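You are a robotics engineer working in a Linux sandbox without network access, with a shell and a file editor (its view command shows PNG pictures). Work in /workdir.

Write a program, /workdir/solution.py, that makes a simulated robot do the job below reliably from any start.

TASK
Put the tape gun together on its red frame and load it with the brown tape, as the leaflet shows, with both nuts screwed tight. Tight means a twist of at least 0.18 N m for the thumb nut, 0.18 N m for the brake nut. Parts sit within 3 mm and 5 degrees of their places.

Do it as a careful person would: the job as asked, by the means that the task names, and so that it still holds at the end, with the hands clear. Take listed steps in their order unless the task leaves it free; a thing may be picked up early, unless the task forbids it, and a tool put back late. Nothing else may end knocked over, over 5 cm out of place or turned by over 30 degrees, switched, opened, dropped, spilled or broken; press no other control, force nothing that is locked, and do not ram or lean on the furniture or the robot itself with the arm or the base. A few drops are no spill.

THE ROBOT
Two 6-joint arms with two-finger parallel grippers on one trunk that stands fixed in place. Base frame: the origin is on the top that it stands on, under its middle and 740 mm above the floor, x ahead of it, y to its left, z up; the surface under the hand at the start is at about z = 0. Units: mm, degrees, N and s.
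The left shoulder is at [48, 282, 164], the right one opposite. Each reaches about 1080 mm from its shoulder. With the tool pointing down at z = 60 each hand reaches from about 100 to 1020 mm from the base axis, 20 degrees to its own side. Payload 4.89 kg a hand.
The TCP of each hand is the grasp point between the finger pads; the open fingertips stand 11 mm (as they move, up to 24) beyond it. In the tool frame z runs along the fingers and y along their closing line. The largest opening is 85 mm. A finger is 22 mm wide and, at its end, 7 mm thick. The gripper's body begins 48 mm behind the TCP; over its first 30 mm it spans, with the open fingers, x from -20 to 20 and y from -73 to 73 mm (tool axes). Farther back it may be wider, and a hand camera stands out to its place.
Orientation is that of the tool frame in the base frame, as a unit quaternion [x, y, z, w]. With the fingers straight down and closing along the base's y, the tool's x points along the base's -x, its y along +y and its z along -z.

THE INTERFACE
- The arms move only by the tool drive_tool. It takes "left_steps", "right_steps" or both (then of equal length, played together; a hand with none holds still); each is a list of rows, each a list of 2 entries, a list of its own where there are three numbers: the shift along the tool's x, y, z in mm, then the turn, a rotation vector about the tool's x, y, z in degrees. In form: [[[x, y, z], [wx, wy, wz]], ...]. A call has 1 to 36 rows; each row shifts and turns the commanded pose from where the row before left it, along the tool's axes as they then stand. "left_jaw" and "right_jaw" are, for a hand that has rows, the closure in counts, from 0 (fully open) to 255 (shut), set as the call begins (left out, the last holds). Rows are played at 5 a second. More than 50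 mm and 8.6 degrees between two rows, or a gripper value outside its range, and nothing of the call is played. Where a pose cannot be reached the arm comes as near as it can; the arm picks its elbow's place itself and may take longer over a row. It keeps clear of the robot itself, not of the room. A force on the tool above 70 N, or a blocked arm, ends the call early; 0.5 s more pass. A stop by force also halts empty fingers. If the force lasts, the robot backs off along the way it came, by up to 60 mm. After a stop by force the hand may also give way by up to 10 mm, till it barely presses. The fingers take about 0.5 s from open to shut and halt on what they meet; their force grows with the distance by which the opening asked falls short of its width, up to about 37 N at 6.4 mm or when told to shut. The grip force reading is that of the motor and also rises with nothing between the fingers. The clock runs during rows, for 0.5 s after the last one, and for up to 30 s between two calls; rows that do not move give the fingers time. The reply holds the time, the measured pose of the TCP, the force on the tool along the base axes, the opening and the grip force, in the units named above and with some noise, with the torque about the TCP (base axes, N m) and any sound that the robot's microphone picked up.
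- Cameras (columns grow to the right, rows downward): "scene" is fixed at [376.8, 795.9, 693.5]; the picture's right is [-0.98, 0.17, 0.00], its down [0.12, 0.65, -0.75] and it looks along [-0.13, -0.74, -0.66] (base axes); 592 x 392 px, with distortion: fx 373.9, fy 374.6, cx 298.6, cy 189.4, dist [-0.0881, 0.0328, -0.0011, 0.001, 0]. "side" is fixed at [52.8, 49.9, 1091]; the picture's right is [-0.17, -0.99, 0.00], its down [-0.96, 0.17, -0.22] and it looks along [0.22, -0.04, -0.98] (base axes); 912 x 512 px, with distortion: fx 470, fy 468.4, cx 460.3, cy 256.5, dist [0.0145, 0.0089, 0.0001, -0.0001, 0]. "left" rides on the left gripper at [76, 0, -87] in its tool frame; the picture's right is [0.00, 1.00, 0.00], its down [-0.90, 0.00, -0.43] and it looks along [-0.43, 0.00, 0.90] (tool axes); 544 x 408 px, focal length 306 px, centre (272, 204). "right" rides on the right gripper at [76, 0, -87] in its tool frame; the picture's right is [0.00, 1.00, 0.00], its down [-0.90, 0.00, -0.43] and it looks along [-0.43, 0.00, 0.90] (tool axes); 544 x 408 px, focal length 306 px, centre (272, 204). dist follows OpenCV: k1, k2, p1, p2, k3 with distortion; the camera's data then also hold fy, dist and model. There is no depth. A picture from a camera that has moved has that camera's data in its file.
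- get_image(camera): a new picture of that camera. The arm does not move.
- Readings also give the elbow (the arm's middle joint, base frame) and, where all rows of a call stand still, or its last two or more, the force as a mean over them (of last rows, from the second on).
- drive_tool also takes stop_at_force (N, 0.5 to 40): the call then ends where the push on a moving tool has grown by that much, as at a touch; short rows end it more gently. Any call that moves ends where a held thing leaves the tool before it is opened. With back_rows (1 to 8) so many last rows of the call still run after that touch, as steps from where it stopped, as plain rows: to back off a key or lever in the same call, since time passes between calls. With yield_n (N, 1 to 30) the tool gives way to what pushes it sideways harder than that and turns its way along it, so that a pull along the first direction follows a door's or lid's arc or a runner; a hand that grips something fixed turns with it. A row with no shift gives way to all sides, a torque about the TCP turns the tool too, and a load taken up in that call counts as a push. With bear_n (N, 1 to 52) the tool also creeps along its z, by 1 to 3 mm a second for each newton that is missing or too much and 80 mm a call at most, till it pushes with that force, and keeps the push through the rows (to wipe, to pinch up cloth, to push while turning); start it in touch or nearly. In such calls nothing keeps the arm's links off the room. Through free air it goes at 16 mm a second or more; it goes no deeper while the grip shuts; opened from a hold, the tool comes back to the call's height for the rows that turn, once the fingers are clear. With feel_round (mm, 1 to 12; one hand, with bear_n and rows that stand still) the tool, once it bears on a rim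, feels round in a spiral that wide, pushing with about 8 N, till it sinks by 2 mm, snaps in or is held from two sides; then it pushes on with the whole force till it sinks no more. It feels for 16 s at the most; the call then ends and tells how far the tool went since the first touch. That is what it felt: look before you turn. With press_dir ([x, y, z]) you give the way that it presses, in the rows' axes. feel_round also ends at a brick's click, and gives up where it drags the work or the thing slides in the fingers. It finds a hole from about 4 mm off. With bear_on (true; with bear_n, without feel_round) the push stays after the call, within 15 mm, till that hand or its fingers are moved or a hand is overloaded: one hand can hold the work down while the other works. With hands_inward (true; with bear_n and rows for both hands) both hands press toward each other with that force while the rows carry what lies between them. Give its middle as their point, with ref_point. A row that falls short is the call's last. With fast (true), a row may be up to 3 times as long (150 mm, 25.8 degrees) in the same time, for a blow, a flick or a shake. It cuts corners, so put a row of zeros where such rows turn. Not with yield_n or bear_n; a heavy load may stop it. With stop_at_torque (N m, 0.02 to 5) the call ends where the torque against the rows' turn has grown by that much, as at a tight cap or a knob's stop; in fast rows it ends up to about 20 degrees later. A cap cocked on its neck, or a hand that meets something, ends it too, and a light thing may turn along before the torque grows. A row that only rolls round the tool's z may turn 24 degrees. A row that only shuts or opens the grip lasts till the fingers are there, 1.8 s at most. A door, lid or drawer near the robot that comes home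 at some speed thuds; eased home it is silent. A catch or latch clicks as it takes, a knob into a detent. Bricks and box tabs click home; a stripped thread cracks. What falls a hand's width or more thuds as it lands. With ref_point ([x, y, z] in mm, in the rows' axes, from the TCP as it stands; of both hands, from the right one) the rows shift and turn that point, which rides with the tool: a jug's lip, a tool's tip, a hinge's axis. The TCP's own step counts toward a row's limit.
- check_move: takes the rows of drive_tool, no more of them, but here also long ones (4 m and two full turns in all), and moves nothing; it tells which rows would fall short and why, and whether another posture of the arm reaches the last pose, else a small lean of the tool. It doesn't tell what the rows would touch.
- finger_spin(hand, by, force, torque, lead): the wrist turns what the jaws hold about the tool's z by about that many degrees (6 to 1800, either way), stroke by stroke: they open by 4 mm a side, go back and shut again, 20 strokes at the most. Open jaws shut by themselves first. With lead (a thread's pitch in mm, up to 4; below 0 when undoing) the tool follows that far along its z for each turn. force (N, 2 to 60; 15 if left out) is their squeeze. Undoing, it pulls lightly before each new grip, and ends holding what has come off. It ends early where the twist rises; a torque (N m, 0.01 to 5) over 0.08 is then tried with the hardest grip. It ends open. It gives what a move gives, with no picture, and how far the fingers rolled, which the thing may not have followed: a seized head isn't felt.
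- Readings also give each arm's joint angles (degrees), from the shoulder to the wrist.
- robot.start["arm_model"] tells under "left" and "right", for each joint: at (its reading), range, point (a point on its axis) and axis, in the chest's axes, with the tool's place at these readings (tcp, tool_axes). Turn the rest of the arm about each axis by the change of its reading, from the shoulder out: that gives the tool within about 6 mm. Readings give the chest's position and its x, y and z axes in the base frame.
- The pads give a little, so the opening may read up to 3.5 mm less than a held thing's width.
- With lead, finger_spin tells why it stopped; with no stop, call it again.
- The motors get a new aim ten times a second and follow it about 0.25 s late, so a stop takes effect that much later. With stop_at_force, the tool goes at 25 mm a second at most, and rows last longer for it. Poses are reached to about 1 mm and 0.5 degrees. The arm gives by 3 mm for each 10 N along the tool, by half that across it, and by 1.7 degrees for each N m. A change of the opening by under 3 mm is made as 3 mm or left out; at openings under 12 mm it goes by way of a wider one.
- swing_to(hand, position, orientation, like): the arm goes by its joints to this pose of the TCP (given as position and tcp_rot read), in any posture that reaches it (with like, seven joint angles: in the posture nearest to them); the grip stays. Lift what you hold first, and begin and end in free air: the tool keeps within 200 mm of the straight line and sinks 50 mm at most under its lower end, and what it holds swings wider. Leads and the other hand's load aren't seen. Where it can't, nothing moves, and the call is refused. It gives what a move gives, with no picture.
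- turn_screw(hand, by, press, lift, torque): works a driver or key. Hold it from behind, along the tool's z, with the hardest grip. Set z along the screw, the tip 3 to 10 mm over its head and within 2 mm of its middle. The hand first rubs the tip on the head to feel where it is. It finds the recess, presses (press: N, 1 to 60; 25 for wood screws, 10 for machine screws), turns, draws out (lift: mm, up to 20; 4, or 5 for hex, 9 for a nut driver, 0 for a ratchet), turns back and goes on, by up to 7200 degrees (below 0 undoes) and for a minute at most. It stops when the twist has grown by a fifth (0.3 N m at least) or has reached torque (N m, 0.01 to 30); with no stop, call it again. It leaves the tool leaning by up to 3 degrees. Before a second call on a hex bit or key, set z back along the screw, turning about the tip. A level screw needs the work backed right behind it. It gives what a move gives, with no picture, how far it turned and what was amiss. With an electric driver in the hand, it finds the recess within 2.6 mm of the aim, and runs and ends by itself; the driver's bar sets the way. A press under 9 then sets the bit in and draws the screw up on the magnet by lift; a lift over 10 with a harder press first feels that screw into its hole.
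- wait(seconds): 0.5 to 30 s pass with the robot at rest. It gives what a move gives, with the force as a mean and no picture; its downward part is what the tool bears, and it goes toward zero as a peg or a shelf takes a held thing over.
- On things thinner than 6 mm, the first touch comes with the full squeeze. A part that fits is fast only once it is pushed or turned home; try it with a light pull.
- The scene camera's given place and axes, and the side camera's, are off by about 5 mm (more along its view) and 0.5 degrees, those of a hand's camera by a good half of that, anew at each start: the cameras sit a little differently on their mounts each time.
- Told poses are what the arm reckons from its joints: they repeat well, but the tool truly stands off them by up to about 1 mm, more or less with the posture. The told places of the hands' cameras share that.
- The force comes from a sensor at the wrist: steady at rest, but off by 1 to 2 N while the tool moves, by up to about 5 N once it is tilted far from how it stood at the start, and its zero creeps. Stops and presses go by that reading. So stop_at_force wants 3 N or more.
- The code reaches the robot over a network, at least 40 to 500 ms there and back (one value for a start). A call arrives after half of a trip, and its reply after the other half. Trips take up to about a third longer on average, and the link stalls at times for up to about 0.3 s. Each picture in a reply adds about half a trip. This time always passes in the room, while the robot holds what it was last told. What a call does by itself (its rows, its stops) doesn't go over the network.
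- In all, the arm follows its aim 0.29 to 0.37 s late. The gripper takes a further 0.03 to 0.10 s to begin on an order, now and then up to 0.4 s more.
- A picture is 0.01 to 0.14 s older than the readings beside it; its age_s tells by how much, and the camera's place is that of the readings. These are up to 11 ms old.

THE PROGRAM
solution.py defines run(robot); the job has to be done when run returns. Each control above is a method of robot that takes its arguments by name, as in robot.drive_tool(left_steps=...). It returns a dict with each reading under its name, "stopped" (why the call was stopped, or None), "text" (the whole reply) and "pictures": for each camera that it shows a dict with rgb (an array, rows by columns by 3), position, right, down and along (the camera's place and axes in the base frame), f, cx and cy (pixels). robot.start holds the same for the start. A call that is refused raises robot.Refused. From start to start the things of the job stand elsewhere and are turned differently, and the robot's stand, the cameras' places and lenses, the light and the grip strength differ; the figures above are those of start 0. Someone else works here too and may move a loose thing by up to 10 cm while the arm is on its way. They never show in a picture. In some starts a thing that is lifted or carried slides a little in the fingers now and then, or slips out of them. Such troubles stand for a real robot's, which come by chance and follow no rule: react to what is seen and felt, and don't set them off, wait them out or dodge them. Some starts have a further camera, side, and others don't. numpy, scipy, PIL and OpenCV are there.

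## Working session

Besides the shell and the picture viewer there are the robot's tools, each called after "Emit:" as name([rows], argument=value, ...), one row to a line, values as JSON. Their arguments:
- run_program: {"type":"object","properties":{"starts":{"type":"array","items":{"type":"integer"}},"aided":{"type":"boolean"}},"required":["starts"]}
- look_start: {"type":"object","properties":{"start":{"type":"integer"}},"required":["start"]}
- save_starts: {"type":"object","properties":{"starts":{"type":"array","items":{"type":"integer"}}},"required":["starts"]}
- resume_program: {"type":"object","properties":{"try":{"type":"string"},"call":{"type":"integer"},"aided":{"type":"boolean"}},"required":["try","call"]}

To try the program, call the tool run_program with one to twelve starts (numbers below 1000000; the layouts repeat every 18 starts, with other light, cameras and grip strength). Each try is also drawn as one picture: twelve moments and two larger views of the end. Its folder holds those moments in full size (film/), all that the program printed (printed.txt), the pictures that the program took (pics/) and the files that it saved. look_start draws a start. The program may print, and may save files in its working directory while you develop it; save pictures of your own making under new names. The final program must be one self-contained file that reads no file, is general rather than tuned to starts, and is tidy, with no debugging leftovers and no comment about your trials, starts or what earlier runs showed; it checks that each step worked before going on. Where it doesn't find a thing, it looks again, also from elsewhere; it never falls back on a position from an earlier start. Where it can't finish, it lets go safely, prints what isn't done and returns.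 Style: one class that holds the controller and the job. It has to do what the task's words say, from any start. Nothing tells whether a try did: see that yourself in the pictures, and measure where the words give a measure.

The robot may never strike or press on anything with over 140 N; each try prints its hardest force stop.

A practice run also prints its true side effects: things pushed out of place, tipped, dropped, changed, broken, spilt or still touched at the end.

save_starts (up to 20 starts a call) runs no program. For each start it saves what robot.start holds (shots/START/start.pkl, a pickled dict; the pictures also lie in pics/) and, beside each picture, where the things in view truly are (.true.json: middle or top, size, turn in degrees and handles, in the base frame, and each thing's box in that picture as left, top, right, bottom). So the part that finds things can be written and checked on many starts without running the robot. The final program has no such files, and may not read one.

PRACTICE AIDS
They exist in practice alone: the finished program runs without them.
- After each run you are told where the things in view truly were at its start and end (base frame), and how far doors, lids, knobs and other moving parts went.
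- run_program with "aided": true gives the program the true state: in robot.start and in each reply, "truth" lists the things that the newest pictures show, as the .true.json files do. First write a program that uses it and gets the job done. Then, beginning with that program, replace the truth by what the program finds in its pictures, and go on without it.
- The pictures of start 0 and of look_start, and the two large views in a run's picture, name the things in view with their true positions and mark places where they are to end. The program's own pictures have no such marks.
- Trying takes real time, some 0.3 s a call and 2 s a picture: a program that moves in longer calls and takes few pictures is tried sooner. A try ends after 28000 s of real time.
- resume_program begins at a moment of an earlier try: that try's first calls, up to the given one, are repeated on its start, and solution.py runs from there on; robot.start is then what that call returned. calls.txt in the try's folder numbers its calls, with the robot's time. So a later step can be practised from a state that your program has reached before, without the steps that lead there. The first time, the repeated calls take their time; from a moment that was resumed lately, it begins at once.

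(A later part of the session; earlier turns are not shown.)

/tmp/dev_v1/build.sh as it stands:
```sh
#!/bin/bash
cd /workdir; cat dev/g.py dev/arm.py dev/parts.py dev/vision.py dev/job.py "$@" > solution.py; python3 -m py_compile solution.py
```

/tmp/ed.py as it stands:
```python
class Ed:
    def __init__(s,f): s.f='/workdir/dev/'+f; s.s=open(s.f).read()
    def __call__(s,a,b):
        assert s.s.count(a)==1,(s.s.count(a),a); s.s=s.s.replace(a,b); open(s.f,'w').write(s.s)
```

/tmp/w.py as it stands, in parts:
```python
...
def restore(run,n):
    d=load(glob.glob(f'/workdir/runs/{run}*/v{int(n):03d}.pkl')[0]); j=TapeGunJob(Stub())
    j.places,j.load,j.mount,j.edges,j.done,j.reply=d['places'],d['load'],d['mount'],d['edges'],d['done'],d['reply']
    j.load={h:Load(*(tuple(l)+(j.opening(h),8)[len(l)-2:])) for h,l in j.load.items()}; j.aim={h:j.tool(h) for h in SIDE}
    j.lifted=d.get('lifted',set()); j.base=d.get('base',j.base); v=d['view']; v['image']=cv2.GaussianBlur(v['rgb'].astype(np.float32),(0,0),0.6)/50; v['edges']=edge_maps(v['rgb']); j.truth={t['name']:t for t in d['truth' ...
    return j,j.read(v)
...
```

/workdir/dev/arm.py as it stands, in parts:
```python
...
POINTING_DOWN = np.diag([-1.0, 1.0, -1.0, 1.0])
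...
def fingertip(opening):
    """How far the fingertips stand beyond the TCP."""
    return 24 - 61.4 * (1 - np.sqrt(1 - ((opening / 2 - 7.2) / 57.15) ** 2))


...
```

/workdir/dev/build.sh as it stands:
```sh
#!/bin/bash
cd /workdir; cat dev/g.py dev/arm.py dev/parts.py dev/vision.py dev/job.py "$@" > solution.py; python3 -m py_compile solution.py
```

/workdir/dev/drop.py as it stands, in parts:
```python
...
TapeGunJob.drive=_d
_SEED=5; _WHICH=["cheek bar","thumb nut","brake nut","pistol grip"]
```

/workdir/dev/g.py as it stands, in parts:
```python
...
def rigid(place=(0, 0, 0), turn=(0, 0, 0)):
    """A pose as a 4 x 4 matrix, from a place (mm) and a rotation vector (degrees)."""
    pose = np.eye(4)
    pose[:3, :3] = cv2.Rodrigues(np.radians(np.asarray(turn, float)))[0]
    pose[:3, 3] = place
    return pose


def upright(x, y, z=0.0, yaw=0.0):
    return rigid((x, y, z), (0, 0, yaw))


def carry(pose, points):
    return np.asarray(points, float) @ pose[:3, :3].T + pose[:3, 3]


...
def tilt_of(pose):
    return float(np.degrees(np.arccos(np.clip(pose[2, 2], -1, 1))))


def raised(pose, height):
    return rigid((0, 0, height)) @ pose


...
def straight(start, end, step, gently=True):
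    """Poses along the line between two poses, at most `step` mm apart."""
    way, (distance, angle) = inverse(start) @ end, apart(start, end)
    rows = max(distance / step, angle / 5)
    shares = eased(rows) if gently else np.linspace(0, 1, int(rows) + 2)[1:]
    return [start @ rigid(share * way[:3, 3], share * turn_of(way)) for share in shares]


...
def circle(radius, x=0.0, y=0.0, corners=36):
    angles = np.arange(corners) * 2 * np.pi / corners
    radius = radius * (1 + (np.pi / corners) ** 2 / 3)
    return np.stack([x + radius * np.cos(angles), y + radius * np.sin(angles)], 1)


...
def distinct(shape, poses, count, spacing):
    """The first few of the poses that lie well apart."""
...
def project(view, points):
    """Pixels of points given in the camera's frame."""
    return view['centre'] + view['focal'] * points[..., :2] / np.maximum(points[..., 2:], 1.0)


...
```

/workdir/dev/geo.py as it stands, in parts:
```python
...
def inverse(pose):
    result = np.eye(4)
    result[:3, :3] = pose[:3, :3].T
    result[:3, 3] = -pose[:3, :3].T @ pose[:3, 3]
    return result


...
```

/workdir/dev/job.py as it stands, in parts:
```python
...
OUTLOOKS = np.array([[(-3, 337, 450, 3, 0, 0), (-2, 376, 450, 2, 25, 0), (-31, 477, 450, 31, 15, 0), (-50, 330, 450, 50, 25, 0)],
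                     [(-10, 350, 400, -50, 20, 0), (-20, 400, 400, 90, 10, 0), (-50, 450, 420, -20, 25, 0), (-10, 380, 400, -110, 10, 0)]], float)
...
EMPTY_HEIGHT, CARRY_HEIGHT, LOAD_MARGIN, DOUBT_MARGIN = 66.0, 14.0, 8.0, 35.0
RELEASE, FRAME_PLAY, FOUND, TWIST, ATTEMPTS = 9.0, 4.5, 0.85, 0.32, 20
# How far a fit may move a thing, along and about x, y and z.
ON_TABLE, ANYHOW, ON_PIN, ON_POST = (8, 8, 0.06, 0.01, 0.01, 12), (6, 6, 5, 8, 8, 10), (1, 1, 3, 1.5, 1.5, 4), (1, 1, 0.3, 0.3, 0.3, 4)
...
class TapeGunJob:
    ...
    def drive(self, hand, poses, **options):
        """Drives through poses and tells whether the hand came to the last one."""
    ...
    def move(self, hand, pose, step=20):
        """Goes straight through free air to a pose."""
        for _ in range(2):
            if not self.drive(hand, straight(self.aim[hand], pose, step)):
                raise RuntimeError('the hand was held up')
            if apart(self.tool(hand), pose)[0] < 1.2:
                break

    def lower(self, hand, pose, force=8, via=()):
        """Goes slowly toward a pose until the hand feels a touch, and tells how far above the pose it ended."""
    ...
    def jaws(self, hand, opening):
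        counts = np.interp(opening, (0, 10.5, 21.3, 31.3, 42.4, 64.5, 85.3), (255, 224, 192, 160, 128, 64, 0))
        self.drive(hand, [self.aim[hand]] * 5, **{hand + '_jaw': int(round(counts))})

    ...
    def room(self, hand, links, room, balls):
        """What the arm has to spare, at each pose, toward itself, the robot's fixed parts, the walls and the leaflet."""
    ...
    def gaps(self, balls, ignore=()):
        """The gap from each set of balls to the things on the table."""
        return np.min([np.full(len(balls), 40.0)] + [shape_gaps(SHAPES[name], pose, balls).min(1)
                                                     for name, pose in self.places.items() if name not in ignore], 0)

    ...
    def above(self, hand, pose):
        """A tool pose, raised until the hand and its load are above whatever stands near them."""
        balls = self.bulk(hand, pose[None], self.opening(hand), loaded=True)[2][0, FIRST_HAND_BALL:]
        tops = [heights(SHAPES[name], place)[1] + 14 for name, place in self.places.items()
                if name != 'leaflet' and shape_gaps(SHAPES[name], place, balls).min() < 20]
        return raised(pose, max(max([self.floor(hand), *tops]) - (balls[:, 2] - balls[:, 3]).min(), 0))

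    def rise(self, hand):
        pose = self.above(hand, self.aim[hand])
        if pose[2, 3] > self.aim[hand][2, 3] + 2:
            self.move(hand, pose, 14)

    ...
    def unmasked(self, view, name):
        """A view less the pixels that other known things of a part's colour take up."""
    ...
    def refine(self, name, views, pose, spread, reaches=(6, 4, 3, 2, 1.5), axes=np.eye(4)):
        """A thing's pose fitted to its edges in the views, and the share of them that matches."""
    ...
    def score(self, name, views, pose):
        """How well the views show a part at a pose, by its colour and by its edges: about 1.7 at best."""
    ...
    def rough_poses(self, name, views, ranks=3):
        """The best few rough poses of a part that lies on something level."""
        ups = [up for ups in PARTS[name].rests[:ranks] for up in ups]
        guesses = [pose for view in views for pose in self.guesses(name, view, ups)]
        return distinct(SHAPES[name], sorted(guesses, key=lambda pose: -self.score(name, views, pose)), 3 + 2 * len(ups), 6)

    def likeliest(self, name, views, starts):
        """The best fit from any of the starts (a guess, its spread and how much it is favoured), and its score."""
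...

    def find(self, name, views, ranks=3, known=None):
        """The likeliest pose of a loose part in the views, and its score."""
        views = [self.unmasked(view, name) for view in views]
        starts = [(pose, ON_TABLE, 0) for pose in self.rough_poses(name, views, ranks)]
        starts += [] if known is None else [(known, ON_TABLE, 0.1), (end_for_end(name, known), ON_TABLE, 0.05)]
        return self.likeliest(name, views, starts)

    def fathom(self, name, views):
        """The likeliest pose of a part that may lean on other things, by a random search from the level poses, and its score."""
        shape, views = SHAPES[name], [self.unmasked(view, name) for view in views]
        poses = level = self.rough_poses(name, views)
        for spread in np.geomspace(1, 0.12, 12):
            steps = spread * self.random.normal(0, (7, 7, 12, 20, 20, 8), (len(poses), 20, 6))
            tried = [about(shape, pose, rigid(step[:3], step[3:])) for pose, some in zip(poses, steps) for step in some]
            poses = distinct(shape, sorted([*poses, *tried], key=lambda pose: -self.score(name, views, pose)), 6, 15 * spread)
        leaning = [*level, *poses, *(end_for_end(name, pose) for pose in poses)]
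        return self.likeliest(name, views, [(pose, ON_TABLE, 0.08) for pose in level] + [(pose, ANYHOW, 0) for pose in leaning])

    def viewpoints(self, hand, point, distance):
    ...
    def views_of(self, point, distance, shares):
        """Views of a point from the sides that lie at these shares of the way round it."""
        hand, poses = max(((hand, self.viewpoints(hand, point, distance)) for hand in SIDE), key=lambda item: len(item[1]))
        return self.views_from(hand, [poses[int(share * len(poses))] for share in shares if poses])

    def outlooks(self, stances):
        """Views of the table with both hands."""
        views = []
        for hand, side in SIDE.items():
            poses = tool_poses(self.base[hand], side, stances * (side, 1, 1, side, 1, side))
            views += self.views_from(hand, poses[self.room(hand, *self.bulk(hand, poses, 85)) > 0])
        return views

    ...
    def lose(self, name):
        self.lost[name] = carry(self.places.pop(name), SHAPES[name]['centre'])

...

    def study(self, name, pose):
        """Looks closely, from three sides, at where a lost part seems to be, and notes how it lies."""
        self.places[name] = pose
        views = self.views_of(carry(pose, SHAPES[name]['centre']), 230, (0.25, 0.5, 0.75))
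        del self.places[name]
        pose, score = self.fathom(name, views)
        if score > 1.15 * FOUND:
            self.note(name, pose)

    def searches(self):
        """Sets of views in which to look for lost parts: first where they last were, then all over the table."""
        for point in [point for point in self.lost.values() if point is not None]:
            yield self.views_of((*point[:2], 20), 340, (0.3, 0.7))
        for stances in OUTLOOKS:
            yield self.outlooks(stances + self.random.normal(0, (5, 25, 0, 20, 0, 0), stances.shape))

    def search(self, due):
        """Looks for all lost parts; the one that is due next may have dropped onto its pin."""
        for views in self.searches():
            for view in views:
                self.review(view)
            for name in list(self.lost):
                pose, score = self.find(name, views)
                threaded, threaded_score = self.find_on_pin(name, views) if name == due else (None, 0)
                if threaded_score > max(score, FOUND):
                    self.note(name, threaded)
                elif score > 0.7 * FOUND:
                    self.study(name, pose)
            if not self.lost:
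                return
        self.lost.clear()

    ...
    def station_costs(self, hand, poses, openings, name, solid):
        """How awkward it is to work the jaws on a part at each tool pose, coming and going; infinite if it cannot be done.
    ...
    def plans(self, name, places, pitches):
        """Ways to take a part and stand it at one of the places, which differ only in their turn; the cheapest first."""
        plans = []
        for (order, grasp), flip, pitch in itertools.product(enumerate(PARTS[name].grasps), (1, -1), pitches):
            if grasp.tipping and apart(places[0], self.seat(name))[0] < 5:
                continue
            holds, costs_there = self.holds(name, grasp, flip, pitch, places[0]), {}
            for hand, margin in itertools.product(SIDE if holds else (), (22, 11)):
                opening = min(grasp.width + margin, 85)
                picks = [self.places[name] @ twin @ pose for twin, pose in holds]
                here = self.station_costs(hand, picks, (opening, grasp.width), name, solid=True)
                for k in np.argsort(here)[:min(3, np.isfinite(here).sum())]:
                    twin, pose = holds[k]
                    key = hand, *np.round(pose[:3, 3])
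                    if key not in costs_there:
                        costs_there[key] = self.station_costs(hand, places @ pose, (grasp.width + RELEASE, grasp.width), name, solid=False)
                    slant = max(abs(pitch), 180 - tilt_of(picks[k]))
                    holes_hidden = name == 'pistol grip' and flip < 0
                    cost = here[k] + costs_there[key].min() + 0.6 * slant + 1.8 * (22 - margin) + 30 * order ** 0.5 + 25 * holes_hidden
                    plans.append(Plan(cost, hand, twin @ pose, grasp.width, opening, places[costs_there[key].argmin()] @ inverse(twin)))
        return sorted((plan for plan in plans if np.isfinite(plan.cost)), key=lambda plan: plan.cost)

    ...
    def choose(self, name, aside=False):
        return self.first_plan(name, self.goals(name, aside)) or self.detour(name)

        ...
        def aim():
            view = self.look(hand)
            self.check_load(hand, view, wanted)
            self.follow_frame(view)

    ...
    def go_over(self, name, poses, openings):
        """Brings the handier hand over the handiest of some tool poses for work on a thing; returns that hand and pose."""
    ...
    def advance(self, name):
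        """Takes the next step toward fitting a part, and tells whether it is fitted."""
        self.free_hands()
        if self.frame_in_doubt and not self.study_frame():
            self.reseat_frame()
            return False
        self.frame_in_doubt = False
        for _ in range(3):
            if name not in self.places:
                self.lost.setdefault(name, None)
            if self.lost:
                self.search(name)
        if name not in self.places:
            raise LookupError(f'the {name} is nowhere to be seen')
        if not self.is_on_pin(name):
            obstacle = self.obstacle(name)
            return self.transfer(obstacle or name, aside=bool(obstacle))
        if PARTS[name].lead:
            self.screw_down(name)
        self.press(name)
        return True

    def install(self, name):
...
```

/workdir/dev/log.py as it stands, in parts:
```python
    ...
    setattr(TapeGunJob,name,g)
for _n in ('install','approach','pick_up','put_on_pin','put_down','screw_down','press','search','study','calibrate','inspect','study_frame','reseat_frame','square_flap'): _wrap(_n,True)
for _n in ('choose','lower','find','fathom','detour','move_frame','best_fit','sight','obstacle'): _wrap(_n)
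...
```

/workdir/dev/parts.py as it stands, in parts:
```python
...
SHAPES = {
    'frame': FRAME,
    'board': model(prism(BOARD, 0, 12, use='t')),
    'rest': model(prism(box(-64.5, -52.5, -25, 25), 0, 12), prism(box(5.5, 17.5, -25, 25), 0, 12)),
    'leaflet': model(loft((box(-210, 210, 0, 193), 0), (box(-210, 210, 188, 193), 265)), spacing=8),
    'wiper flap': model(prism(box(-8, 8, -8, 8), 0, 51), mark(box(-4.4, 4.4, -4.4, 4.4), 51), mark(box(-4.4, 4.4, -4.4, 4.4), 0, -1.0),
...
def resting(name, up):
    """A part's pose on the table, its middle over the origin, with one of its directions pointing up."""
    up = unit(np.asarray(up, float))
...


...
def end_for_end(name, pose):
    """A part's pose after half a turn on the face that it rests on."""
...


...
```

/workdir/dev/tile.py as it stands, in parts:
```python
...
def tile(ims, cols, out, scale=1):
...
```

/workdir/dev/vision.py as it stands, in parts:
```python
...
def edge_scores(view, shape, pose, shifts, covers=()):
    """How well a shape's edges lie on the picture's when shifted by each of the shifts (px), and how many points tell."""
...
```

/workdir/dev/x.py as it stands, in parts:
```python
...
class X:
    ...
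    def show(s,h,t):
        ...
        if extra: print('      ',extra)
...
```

```bash
cd /workdir; cat > /tmp/e.py <<'EOF'
import sys; sys.path.insert(0,'/tmp')
from ed import Ed
J=Ed('job.py')
J('''                self.places.pop('rest', None)   # it may have been pushed away
                self.lose(name)
''','''                self.places.pop('rest', None)   # it may have been pushed away
                if not self.choose(name, aside):
                    with suppress(RuntimeError):
                        self.dislodge(name)
                self.lose(name)
''')
J('''    def reseat_frame(self):
        """Presses the fingertips on the frame and rubs it back into its cradle, which has to hold it against the nuts' twist."""
        frame, cradle = self.places['frame'], self.places['board']
        spots = carry(frame, [(-28, 45, 16), (0, 45, 16), (5, 80, 16)] + [(-60, 0, 72)] * ('cheek bar' in self.done))
        poses = np.array([upright(x, y, z + fingertip(0) + 3, yaw) @ POINTING_DOWN for x, y, z in spots for yaw in range(0, 360, 15)])
        hand, pose = self.go_over('frame', poses, (0, 0))
        self.jaws(hand, 0)
        self.move(hand, self.above(hand, pose))
        self.lower(hand, raised(pose, -10), force=4)
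''','''    def touch(self, name, spots):
        """Sets a hand's shut fingertips on a thing at the handiest of some spots, and returns that hand."""
        poses = np.array([upright(x, y, z + fingertip(0) + 3, yaw) @ POINTING_DOWN for x, y, z in spots for yaw in range(0, 360, 15)])
        hand, pose = self.go_over(name, poses, (0, 0))
        self.jaws(hand, 0)
        self.move(hand, self.above(hand, pose))
        self.lower(hand, raised(pose, -10), force=4)
        return hand

    def dislodge(self, name):
        """Drags a part that no hand can grasp toward where it has more room."""
        points = carry(self.places[name], SHAPES[name]['points'])
        rank = np.argsort(0.3 * norm((points - points.mean(0))[:, :2], axis=1) - points[:, 2])
        hand = self.touch(name, points[rank[:40:10]])
        start, shifts = self.aim[hand], np.array([upright(x, y) for x, y in circle(36, corners=12)])
        balls = np.c_[points, np.zeros(len(points))]
        soon, after = (balls + share * shifts[:, None, :, 3] * (1, 1, 0, 0) for share in (0.25, 1))
        worth = 3 * np.minimum(self.gaps(soon, (name,)), 0) + self.gaps(after, (name, 'board')) + self.random.normal(0, 4, len(shifts))
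        worth -= self.station_costs(hand, shifts @ raised(start, 3), (0, 0), name, solid=False) / 10
        if np.isfinite(worth.max()):
            self.drive(hand, straight(start, shifts[worth.argmax()] @ start, 4), bear_n=4)
        self.rise(hand)

    def reseat_frame(self):
        """Rubs the frame back into its cradle, which has to hold it against the nuts' twist."""
        frame, cradle = self.places['frame'], self.places['board']
        spots = [(-28, 45, 16), (0, 45, 16), (5, 80, 16)] + [(-60, 0, 72)] * ('cheek bar' in self.done)
        hand = self.touch('frame', carry(frame, spots))
''')
EOF
python3 /tmp/e.py; sed -i "s/'reseat_frame','square_flap'/'reseat_frame','square_flap','dislodge'/" dev/log.py; cat > /tmp/b.py <<'EOF'
def _body(J):
    J.lost={'cheek bar':np.array([307,63,20.])}; J.places.pop('cheek bar',None); J.install('cheek bar')
EOF
python3 dev/resume.py 025_start42 50 /tmp/b.py; cat > /tmp/n.py <<'EOF'
import sys; sys.path.insert(0,'/tmp')
from w import *
import time
for vs in ((51,52),(53,54,55,56)):
    V=[restore('025_start46',str(n)) for n in vs]; j=V[-1][0]; views=[v for _,v in V]; name='thumb nut'
    t=time.time(); sh=SHAPES[name]
    G=[j.places['pistol grip']@rigid((x,y,31.5))@resting(name,up) for x in range(0,50,3) for y in range(-115,-20,3) for up in (Z,-Z)]
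    S=np.array([np.mean([edge_scores(v,sh,g,np.zeros((1,2)))[0][0] for v in views]) for g in G])
    o=distinct(sh,[G[k] for k in np.argsort(-S)],6,15)
    for g in o:
        p,m=j.refine(name,views,g,ON_PIN)
        print(vs,carry(p,sh['centre']).round(),round(tilt_of(p)),round(m,2),np.mean([edge_scores(v,sh,p,np.zeros((1,2)))[0][0] for v in views]).round(2))
    print(time.time()-t)
EOF
python3 /tmp/n.py; grep "install tape hub" -A22 runs/025_start41/log.txt | grep "best_fit\|lower" | cut -c1-160
```

```text
try 025_start42 call 282
(51, 52) [341. -65.  65.] 2 0.9 0.86
(51, 52) [341. -65.  70.] 179 0.64 0.71
(51, 52) [363. -83.  64.] 0 0.35 0.42
(51, 52) [359. -69.  61.] 179 0.27 0.4
(51, 52) [362. -87.  64.] 179 0.37 0.39
(51, 52) [359. -60.  67.] 1 0.28 0.4
1.0921943187713623
(53, 54, 55, 56) [342. -65.  65.] 1 0.84 0.78
(53, 54, 55, 56) [341. -65.  70.] 179 0.62 0.73
(53, 54, 55, 56) [363. -69.  66.] 179 0.3 0.49
(53, 54, 55, 56) [360. -69.  64.] 0 0.32 0.5
(53, 54, 55, 56) [363. -97.  64.] 180 0.38 0.42
(53, 54, 55, 56) [363. -93.  64.] 1 0.33 0.39
2.0268540382385254
 405   914     lower right <199.5 1.0 49.6 y60.0 t0.0> -> 0.19
 416   936     lower right <456.5 -94.1 64.3 y43.7 t0.0> 8 -> 1.75
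```

Emit:
resume_program(try="025_start42", call=282, aided=true)

```text
start 42: the program ran to its end; ended at 846 s after 167 calls; force stops 0; side effects: none; picture: runs/026_start42/film.png
truly, at the start (base frame, mm): wiper flap middle [175.0, 126.0, 26.0], turned -173.0 degrees; pressure roller middle [183.0, 40.0, 26.0], turned -18.0 degrees; pistol grip middle [82.0, 230.0, 22.0], turned 161.0 degrees; cheek bar middle [310.0, 139.0, 14.0], turned -99.0 degrees; tape hub middle [55.0, -292.0, 26.0], turned -53.0 degrees; parcel tape middle [397.0, -359.0, 24.0], turned 17.0 degrees; brake disc middle [334.0, -240.0, 5.0], turned -95.0 degrees; thumb nut middle [189.0, -249.0, 8.0], turned 6.0 degrees; leaflet middle [478.0, -31.0, 133.0], turned -89.0 degrees; tape gun frame middle [281.0, -98.0, 52.0], turned -90.0 degrees; rib rest middle [310.0, 139.0, 6.0], turned -9.0 degrees
truly, at the end (base frame, mm): wiper flap middle [259.0, -34.0, 42.0], turned -90.0 degrees; pressure roller middle [238.0, -68.0, 42.0], turned -38.0 degrees; pistol grip middle [184.0, -128.0, 44.0], turned -90.0 degrees; cheek bar middle [238.0, -84.0, 70.0], turned -90.0 degrees; tape hub middle [55.0, -292.0, 26.0], turned -53.0 degrees; parcel tape middle [397.0, -359.0, 24.0], turned 17.0 degrees; brake disc middle [334.0, -240.0, 5.0], turned -95.0 degrees; thumb nut middle [189.0, -249.0, 8.0], turned 6.0 degrees; brake nut middle [171.0, -349.0, 8.0], turned 115.0 degrees; tape gun frame middle [281.0, -98.0, 52.0], turned -90.0 degrees; leaflet middle [478.0, -31.0, 133.0], turned -89.0 degrees; rib rest middle [311.0, 175.0, 6.0], turned -11.0 degrees
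Fitting the cheek bar: no hand can get at the cheek bar.
Fitting the cheek bar: no hand can get at the cheek bar.
done 4 time 845.8
```

```bash
cd /workdir; grep "dislodge\|fathom\|! " runs/026*/log.txt | cut -c1-150 | head -12; cat > /tmp/e.py <<'EOF'
import sys; sys.path.insert(0,'/tmp')
from ed import Ed
J=Ed('job.py')
J('''    def find(self, name, views, ranks=3, known=None):
        """The likeliest pose of a loose part in the views, and its score."""
        views = [self.unmasked(view, name) for view in views]
        starts = [(pose, ON_TABLE, 0) for pose in self.rough_poses(name, views, ranks)]
        starts += [] if known is None else [(known, ON_TABLE, 0.1), (end_for_end(name, known), ON_TABLE, 0.05)]
        return self.likeliest(name, views, starts)
''','''    def or_on_handle(self, name, views, found):
        """A finding or, if that is poor, the black thumb nut's on the black handle of the grip, where only its edges show."""
        if found[1] > 1.15 * FOUND or name != 'thumb nut' or 'pistol grip' not in self.done or not views:
            return found

        def edges(pose):
            return np.mean([edge_scores(view, SHAPES[name], pose, np.zeros((1, 2)))[0][0] for view in views])

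        guesses = [self.places['pistol grip'] @ upright(x, y, 32.5) @ resting(name, up)
                   for x in range(0, 50, 3) for y in range(-115, -20, 3) for up in (Z, -Z)]
        guesses = distinct(SHAPES[name], sorted(guesses, key=edges, reverse=True), 4, 15)
        fits = [self.refine(name, views, guess, ON_PIN) for guess in guesses]
        return max(found, *((pose, matched + edges(pose) - 0.35) for pose, matched in fits), key=lambda item: item[1])

    def find(self, name, views, ranks=3, known=None):
        """The likeliest pose of a loose part in the views, and its score."""
        clean = [self.unmasked(view, name) for view in views]
        starts = [(pose, ON_TABLE, 0) for pose in self.rough_poses(name, clean, ranks)]
        starts += [] if known is None else [(known, ON_TABLE, 0.1), (end_for_end(name, known), ON_TABLE, 0.05)]
        return self.or_on_handle(name, views, self.likeliest(name, clean, starts))
''')
J('''        shape, views = SHAPES[name], [self.unmasked(view, name) for view in views]
        poses = level = self.rough_poses(name, views)
''','''        shape, clean = SHAPES[name], [self.unmasked(view, name) for view in views]
        poses = level = self.rough_poses(name, clean)
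''')
J('''key=lambda pose: -self.score(name, views, pose)), 6, 15 * spread)''','''key=lambda pose: -self.score(name, clean, pose)), 6, 15 * spread)''')
J('''        return self.likeliest(name, views, [(pose, ON_TABLE, 0.08) for pose in level] + [(pose, ANYHOW, 0) for pose in leaning])
''','''        starts = [(pose, ON_TABLE, 0.08) for pose in level] + [(pose, ANYHOW, 0) for pose in leaning]
        return self.or_on_handle(name, views, self.likeliest(name, clean, starts))
''')
EOF
python3 /tmp/e.py; cat > /tmp/b.py <<'EOF'
def _body(J):
    J.install('thumb nut')
EOF
python3 dev/resume.py 025_start46 51 /tmp/b.py; python3 - <<'EOF'
import sys; sys.path.insert(0,'/tmp')
from w import *
j,v=restore('025_start46','52'); print(j.edges, j.places['leaflet'][:3,3])
im=v['rgb'].copy(); im[~v['free']]//=2
p=project(v,carry(inverse(v['camera']),np.array([749,-274,8.]))); print(p)
j,v=restore('025_start46','58'); p=project(v,carry(inverse(v['camera']),np.array([749,-300,8.]))); print(p)
im2=v['rgb'].copy(); im2[~v['free']]//=2; cv2.circle(im2,tuple(int(a) for a in p),20,(255,0,0),1)
tile([im,im2],2,'/workdir/pics/a.png')
EOF
```

```text
 336   634       fathom cheek bar [3] -> (<302.9 41.0 18.8 y-89.2 t89.6> 1.67)
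 336   634     dislodge cheek bar ...
 341   648    ! drive_tool left [310.0, 66.7, 61.0] F[-0.4, 0.4, 1.1] w0.0 stopped in row 13 (left hand): touch
 391   729       fathom cheek bar [3] -> (<307.7 70.9 18.4 y-103.1 t90.2> 1.66)
 391   729     dislodge cheek bar ...
 396   745    ! drive_tool left [311.1, 102.9, 61.6] F[-0.2, 1.0, 1.5] w0.0 stopped in row 12 (left hand): touch
 423   798       fathom cheek bar [3] -> (<286.3 78.6 4.7 y-97.3 t7.1> 1.87)
try 025_start46 call 312
[(0, 1, np.float64(760.0), np.True_), (1, 1, np.float64(556.0), np.False_), (1, -1, np.float64(628.0), np.True_), (0, -1, 50, False)] [536.   0.   0.]
[ 77.34 274.2 ]
[305.98 408.11]
```

Emit:
resume_program(try="025_start46", call=312, aided=true)

```text
start 46: the program ran to its end; ended at 2468 s after 618 calls; force stops 0; side effects: none; picture: runs/027_start46/film.png
truly, at the start (base frame, mm): wiper flap middle [269.0, 28.0, 26.0], turned 47.0 degrees; pressure roller middle [285.0, 116.0, 26.0], turned 1.0 degrees; pistol grip middle [269.0, 259.0, 22.0], turned 7.0 degrees; cheek bar middle [453.0, 154.0, 14.0], turned -79.0 degrees; tape hub middle [584.0, -280.0, 26.0], turned 87.0 degrees; parcel tape middle [352.0, -420.0, 24.0], turned -53.0 degrees; brake disc middle [308.0, -176.0, 5.0], turned 148.0 degrees; thumb nut middle [244.0, -65.0, 8.0], turned -34.0 degrees; brake nut middle [227.0, -417.0, 8.0], turned -3.0 degrees; leaflet middle [632.0, 2.0, 133.0], turned -90.0 degrees; tape gun frame middle [431.0, -48.0, 52.0], turned -90.0 degrees; rib rest middle [453.0, 154.0, 6.0], turned 11.0 degrees
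truly, at the end (base frame, mm): wiper flap middle [410.0, 14.0, 42.0], turned -96.0 degrees; pressure roller middle [387.0, -18.0, 42.0], turned -39.0 degrees; pistol grip middle [335.0, -78.0, 46.0], turned -90.0 degrees; cheek bar middle [389.0, -34.0, 70.0], turned -89.0 degrees; tape hub middle [584.0, -280.0, 26.0], turned 87.0 degrees; parcel tape middle [352.0, -420.0, 24.0], turned -53.0 degrees; brake disc middle [308.0, -176.0, 5.0], turned 148.0 degrees; thumb nut middle [388.0, -58.0, 80.0], turned 106.0 degrees; brake nut middle [227.0, -417.0, 8.0], turned -3.0 degrees; tape gun frame middle [432.0, -48.0, 52.0], turned -89.0 degrees; leaflet middle [632.0, 2.0, 133.0], turned -90.0 degrees; rib rest middle [454.0, 154.0, 6.0], turned 11.0 degrees
Fitting the thumb nut: no hand can get at the thumb nut.
Fitting the thumb nut: no hand can get at the thumb nut.
Fitting the thumb nut: no hand can get at the thumb nut.
Fitting the thumb nut: no hand can get at the thumb nut.
Fitting the thumb nut: no hand can get at the thumb nut.
Fitting the thumb nut: no hand can get at the thumb nut.
Fitting the thumb nut: no hand can get at the thumb nut.
Fitting the thumb nut: no hand can get at the thumb nut.
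done 5 time 2468.2
```

```bash
cd /workdir; grep "dislodge\|fathom\| find \|study\|pick_up\|choose" runs/027*/log.txt | grep -v "None" | cut -c1-130 | head -24; ls runs/027*/v*.pkl | wc -l
```

```text
 320   683     find thumb nut (view view) -> (<748.0 -273.1 16.0 y-179.3 t0.0> 1.06)
 320   683     study thumb nut <748.0 -273.1 16.0 y-179.3 t0.0> ...
 358   747     find thumb nut [8] -> (<752.6 -358.9 13.8 y-85.8 t90.0> 1.08)
 358   747     study thumb nut <752.6 -358.9 13.8 y-85.8 t90.0> ...
 396   842     find thumb nut [8] -> (<341.7 -64.7 57.4 y-91.5 t1.6> 1.14)
 396   842     study thumb nut <341.7 -64.7 57.4 y-91.5 t1.6> ...
 410   890       fathom thumb nut [3] -> (<375.3 -33.5 14.8 y-159.3 t100.9> 1.03)
 410   890     dislodge thumb nut ...
 410   890     dislodge thumb nut RAISED no hand can get at the thumb nut on the board
 418   938     find thumb nut (view view) -> (<586.9 -244.1 13.8 y154.4 t90.0> 1.09)
 418   938     study thumb nut <586.9 -244.1 13.8 y154.4 t90.0> ...
 432   971       fathom thumb nut [3] -> (<746.3 -316.0 16.5 y171.7 t54.1> 0.89)
 468  1026     find thumb nut [8] -> (<375.3 -34.5 25.8 y-90.6 t90.0> 1.04)
 468  1026     study thumb nut <375.3 -34.5 25.8 y-90.6 t90.0> ...
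 482  1063       fathom thumb nut [3] -> (<345.2 -108.4 13.8 y-74.7 t90.0> 1.15)
 482  1063     dislodge thumb nut ...
 499  1136     find thumb nut (view view) -> (<403.1 -110.7 25.8 y-17.7 t90.0> 1.17)
 499  1136     study thumb nut <403.1 -110.7 25.8 y-17.7 t90.0> ...
 511  1162       fathom thumb nut [3] -> (<309.0 -73.3 13.8 y-170.0 t90.0> 1.15)
 511  1162     dislodge thumb nut ...
 511  1162     dislodge thumb nut RAISED no hand can get at the thumb nut on the board
 520  1214     find thumb nut (view view) -> (<402.6 -108.3 25.8 y-21.0 t90.0> 1.28)
 520  1214     study thumb nut <402.6 -108.3 25.8 y-21.0 t90.0> ...
 532  1242       fathom thumb nut [3] -> (<309.4 -74.1 13.8 y-169.2 t90.0> 1.14)
120
```

View /workdir/pics/a.png

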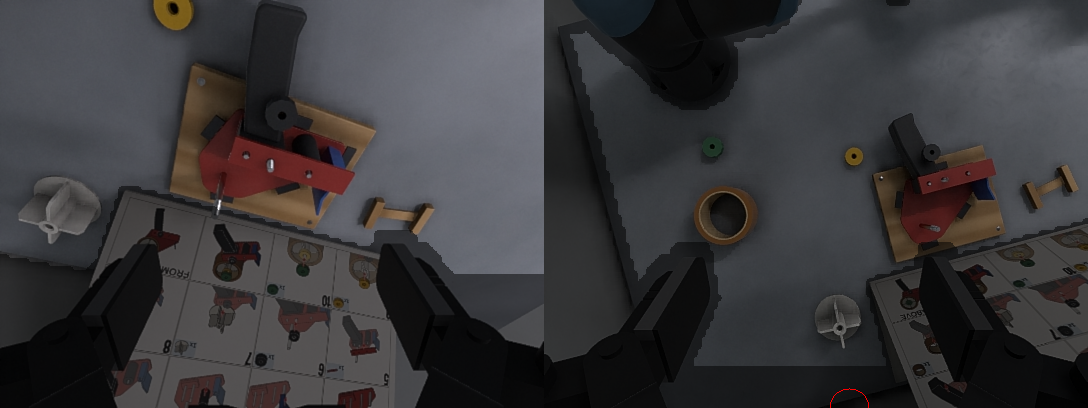

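```bash
cd /workdir; for r in 019 021 025_start41 025_start45 026; do grep -h "fathom" runs/$r*/log.txt | grep -v None | awk '{printf "%s:%s ", $4, $NF}'; echo; done; grep -h fathom runs/025_start46/log.txt | head -3 | awk '{printf "%s:%s ", $4, $NF}'; echo; python3 /tmp/st.py 018 017 2>&1 | cut -c1-110 | awk '{print}' | head -50
```

```text
pistol:1.46) cheek:1.75) thumb:1.44) brake:1.61) 
pistol:1.54) cheek:1.85) thumb:1.48) brake:1.53) brake:1.52) 
cheek:1.67) cheek:1.66) cheek:1.87) 
pistol:1.53) cheek:1.77) thumb:0) 
tart43 pressure roller v27 z26 t0 | ok  d0.5 dt0 dy0 s1.67 5s
tart44 pressure roller v27 z14 t90 | ok  d0.9 dt-0 dy0 s1.55 5s
tart48 pressure roller v27 z14 t90 | ok  d0.6 dt-0 dy0 s1.43 5s
tart48 tape hub        v57 z46 t4 | ok  d0.6 dt0 dy0 s1.42 15s
tart48 parcel tape     v77 z71 t33 | ok  d0.9 dt0 dy0 s1.65 16s
tart48 brake disc      v80 z5 t0 | ok  d0.2 dt0 dy0 s1.79 3s
tart48 parcel tape     v91 z71 t33 | ok  d0.8 dt0 dy0 s1.65 14s
tart48 brake disc      v418 z5 t0 | ok  d0.1 dt0 dy0 s1.79 4s
tart48 parcel tape     v429 z71 t33 | ok  d0.7 dt0 dy0 s1.65 15s
tart49 wiper flap      v23 z8 t90 | ok  d0.2 dt0 dy0 s1.47 8s
tart49 pressure roller v38 z26 t0 | ok  d0.6 dt0 dy0 s1.61 4s
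tart49 pistol grip     v51 z22 t0 | ok  d0.8 dt0 dy-0 s1.19 10s
tart49 cheek bar       v63 z12 t170 | ok  d0.6 dt2 dy-0 s1.87 5s
tart49 thumb nut       v74 z8 t0 | ok  d0.2 dt0 dy0 s1.42 6s
tart49 tape hub        v89 z32 t9 | ok  d0.4 dt-0 dy0 s1.75 12s
tart49 parcel tape     v101 z24 t0 | ok  d0.2 dt0 dy0 s1.59 15s
tart49 brake disc      v112 z5 t0 | ok  d0.4 dt0 dy0 s1.81 4s
tart49 brake nut       v123 z8 t0 | ok  d0.2 dt0 dy0 s1.54 5s
tart50 wiper flap      v25 z8 t90 | ok  d0.9 dt0 dy0 s1.56 9s
tart50 pressure roller v41 z14 t90 | ok  d0.6 dt-0 dy0 s1.44 5s
tart50 pistol grip     v54 z22 t0 | ok  d1.4 dt2 dy-0 s1.47 10s
tart50 cheek bar       v66 z13 t11 | ok  d0.2 dt-0 dy-0 s1.76 5s
tart50 cheek bar       v75 z11 t9 | ok  d0.8 dt-0 dy0 s1.62 5s
tart50 tape hub        v108 z26 t0 | ok  d0.8 dt0 dy0 s1.75 14s
tart50 parcel tape     v119 z24 t0 | ok  d1.8 dt0 dy0 s1.59 18s
tart50 brake disc      v131 z5 t0 | ok  d0.2 dt0 dy0 s1.75 6s
tart50 brake nut       v142 z8 t180 | ok  d0.6 dt-0 dy0 s1.65 7s
tart50 brake nut       v153 z18 t90 | ok  d1.5 dt-0 dy0 s1.51 7s
tart51 wiper flap      v23 z8 t90 | ok  d0.3 dt-0 dy0 s1.55 10s
tart51 pressure roller v38 z26 t0 | ok  d0.8 dt0 dy0 s1.62 6s
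tart51 pistol grip     v49 z22 t0 | ok  d2.0 dt0 dy-1 s1.52 15s
tart51 cheek bar       v60 z8 t6 | ok  d0.5 dt-0 dy0 s1.58 6s
tart52 wiper flap      v23 z16 t90 | ok  d1.7 dt0 dy0 s1.47 14s
tart52 pressure roller v40 z14 t90 | ok  d0.9 dt-0 dy0 s1.46 6s
tart52 pistol grip     v43 z22 t0 | BAD d480.9 dt88 dy94 s0.83 16s
tart52 pistol grip     v67 z22 t0 | BAD d4.6 dt1 dy-0 s1.22 13s
tart52 cheek bar       v78 z71 t7 | BAD d4.5 dt1 dy-0 s1.56 6s
tart52 cheek bar       v142 z35 t148 | ok  d1.2 dt0 dy-0 s1.81 6s
```

```bash
cd /workdir; cat > /tmp/e.py <<'EOF'
import sys; sys.path.insert(0,'/tmp')
from ed import Ed
J=Ed('job.py')
J("if found[1] > 1.15 * FOUND or name","if found[1] > STANDARDS[0] or name")
J("edges(pose) - 0.35","edges(pose) - 0.2")
J('''RELEASE, FRAME_PLAY, FOUND, TWIST, ATTEMPTS = 9.0, 4.5, 0.85, 0.32, 20
''','''# How far the jaws open to let go and how far the frame may shift in its cradle (mm), the nuts' twist (N m), and the goes at each part.
RELEASE, FRAME_PLAY, TWIST, ATTEMPTS = 9.0, 4.5, 0.32, 20
# The score at which a part shows where it is expected, and those that a lost part has to reach in each round of the search.
FOUND, STANDARDS = 0.85, (1.3, 1.12, 0.98)
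''')
J('''    def study(self, name, pose):
        """Looks closely, from three sides, at where a lost part seems to be, and notes how it lies."""''','''    def study(self, name, pose, standard):
        """Looks closely, from three sides, at where a lost part seems to be, and notes how it lies if it shows well enough."""''')
J("        if score > 1.15 * FOUND:\n","        if score > standard:\n")
J('''        for point in [point for point in self.lost.values() if point is not None]:
            yield self.views_of((*point[:2], 20), 340, (0.3, 0.7))
        for stances in OUTLOOKS:
            yield self.outlooks(stances + self.random.normal(0, (5, 25, 0, 20, 0, 0), stances.shape))
''','''        for standard in STANDARDS:
            for point in [point for point in self.lost.values() if point is not None]:
                yield self.views_of((*point[:2], 20), 340, np.array([0.3, 0.7]) + self.random.uniform(-0.1, 0.1)), standard
            for stances in OUTLOOKS:
                yield self.outlooks(stances + self.random.normal(0, (5, 25, 0, 20, 0, 0), stances.shape)), standard
''')
J('''"""Sets of views in which to look for lost parts: first where they last were, then all over the table."""''','''"""Sets of views in which to look for lost parts, with the score asked: where they last were, then all over the table."""''')
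J("        for views in self.searches():","        for views, standard in self.searches():")
J("self.study(name, pose)","self.study(name, pose, standard)")
J('''        for _ in range(3):
            if name not in self.places:
                self.lost.setdefault(name, None)
            if self.lost:
                self.search(name)
''','''        if name not in self.places:
            self.lost.setdefault(name, None)
        if self.lost:
            self.search(name)
''')
EOF
python3 /tmp/e.py; python3 dev/resume.py 025_start46 51 /tmp/b.py
```

```text
try 025_start46 call 312
```

Emit:
resume_program(try="025_start46", call=312, aided=true)

```text
start 46: the program ran to its end; ended at 971 s after 76 calls; force stops 0; side effects: none; picture: runs/028_start46/film.png
truly, at the start (base frame, mm): wiper flap middle [269.0, 28.0, 26.0], turned 47.0 degrees; pressure roller middle [285.0, 116.0, 26.0], turned 1.0 degrees; pistol grip middle [269.0, 259.0, 22.0], turned 7.0 degrees; cheek bar middle [453.0, 154.0, 14.0], turned -79.0 degrees; tape hub middle [584.0, -280.0, 26.0], turned 87.0 degrees; parcel tape middle [352.0, -420.0, 24.0], turned -53.0 degrees; brake disc middle [308.0, -176.0, 5.0], turned 148.0 degrees; thumb nut middle [244.0, -65.0, 8.0], turned -34.0 degrees; brake nut middle [227.0, -417.0, 8.0], turned -3.0 degrees; leaflet middle [632.0, 2.0, 133.0], turned -90.0 degrees; tape gun frame middle [431.0, -48.0, 52.0], turned -90.0 degrees; rib rest middle [453.0, 154.0, 6.0], turned 11.0 degrees
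truly, at the end (base frame, mm): wiper flap middle [409.0, 14.0, 42.0], turned -96.0 degrees; pressure roller middle [387.0, -17.0, 42.0], turned -39.0 degrees; pistol grip middle [334.0, -78.0, 46.0], turned -89.0 degrees; cheek bar middle [389.0, -34.0, 70.0], turned -89.0 degrees; tape hub middle [584.0, -280.0, 26.0], turned 87.0 degrees; parcel tape middle [352.0, -420.0, 24.0], turned -53.0 degrees; brake disc middle [308.0, -176.0, 5.0], turned 148.0 degrees; thumb nut middle [388.0, -57.0, 80.0], turned -60.0 degrees; brake nut middle [227.0, -417.0, 8.0], turned -3.0 degrees; tape gun frame middle [431.0, -47.0, 52.0], turned -89.0 degrees; leaflet middle [632.0, 2.0, 133.0], turned -90.0 degrees; rib rest middle [454.0, 154.0, 6.0], turned 11.0 degrees
done 5 time 971.0
```

```bash
cd /workdir; grep "dislodge\|fathom\| find \|study\|pick_up\|choose" runs/028*/log.txt | grep -v "None" | cut -c1-130 | head -12; dev/build.sh dev/log.py
```

```text
 322   687     find thumb nut (view view) -> (<341.7 -64.8 56.3 y-90.4 t1.5> 1.57)
 322   687     study thumb nut <341.7 -64.8 56.3 y-90.4 t1.5> 1.30 ...
 335   717       fathom thumb nut [3] -> (<341.8 -64.8 56.0 y-90.2 t2.1> 1.52)
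 335   717     choose thumb nut -> Plan(37 right w28 o50 at<389.6 -57.7 99.6 y44.7 t0.0>)
 335   717     choose thumb nut False -> Plan(37 right w28 o50 at<389.6 -57.7 99.6 y44.7 t0.0>)
 341   740       find thumb nut (view) -> (<341.8 -64.5 57.7 y-91.2 t1.0> 1.60)
 341   740   pick_up thumb nut Plan(37 right w28 o50 at<389.6 -57.7 99.6 y44.7 t0.0>) ...
```

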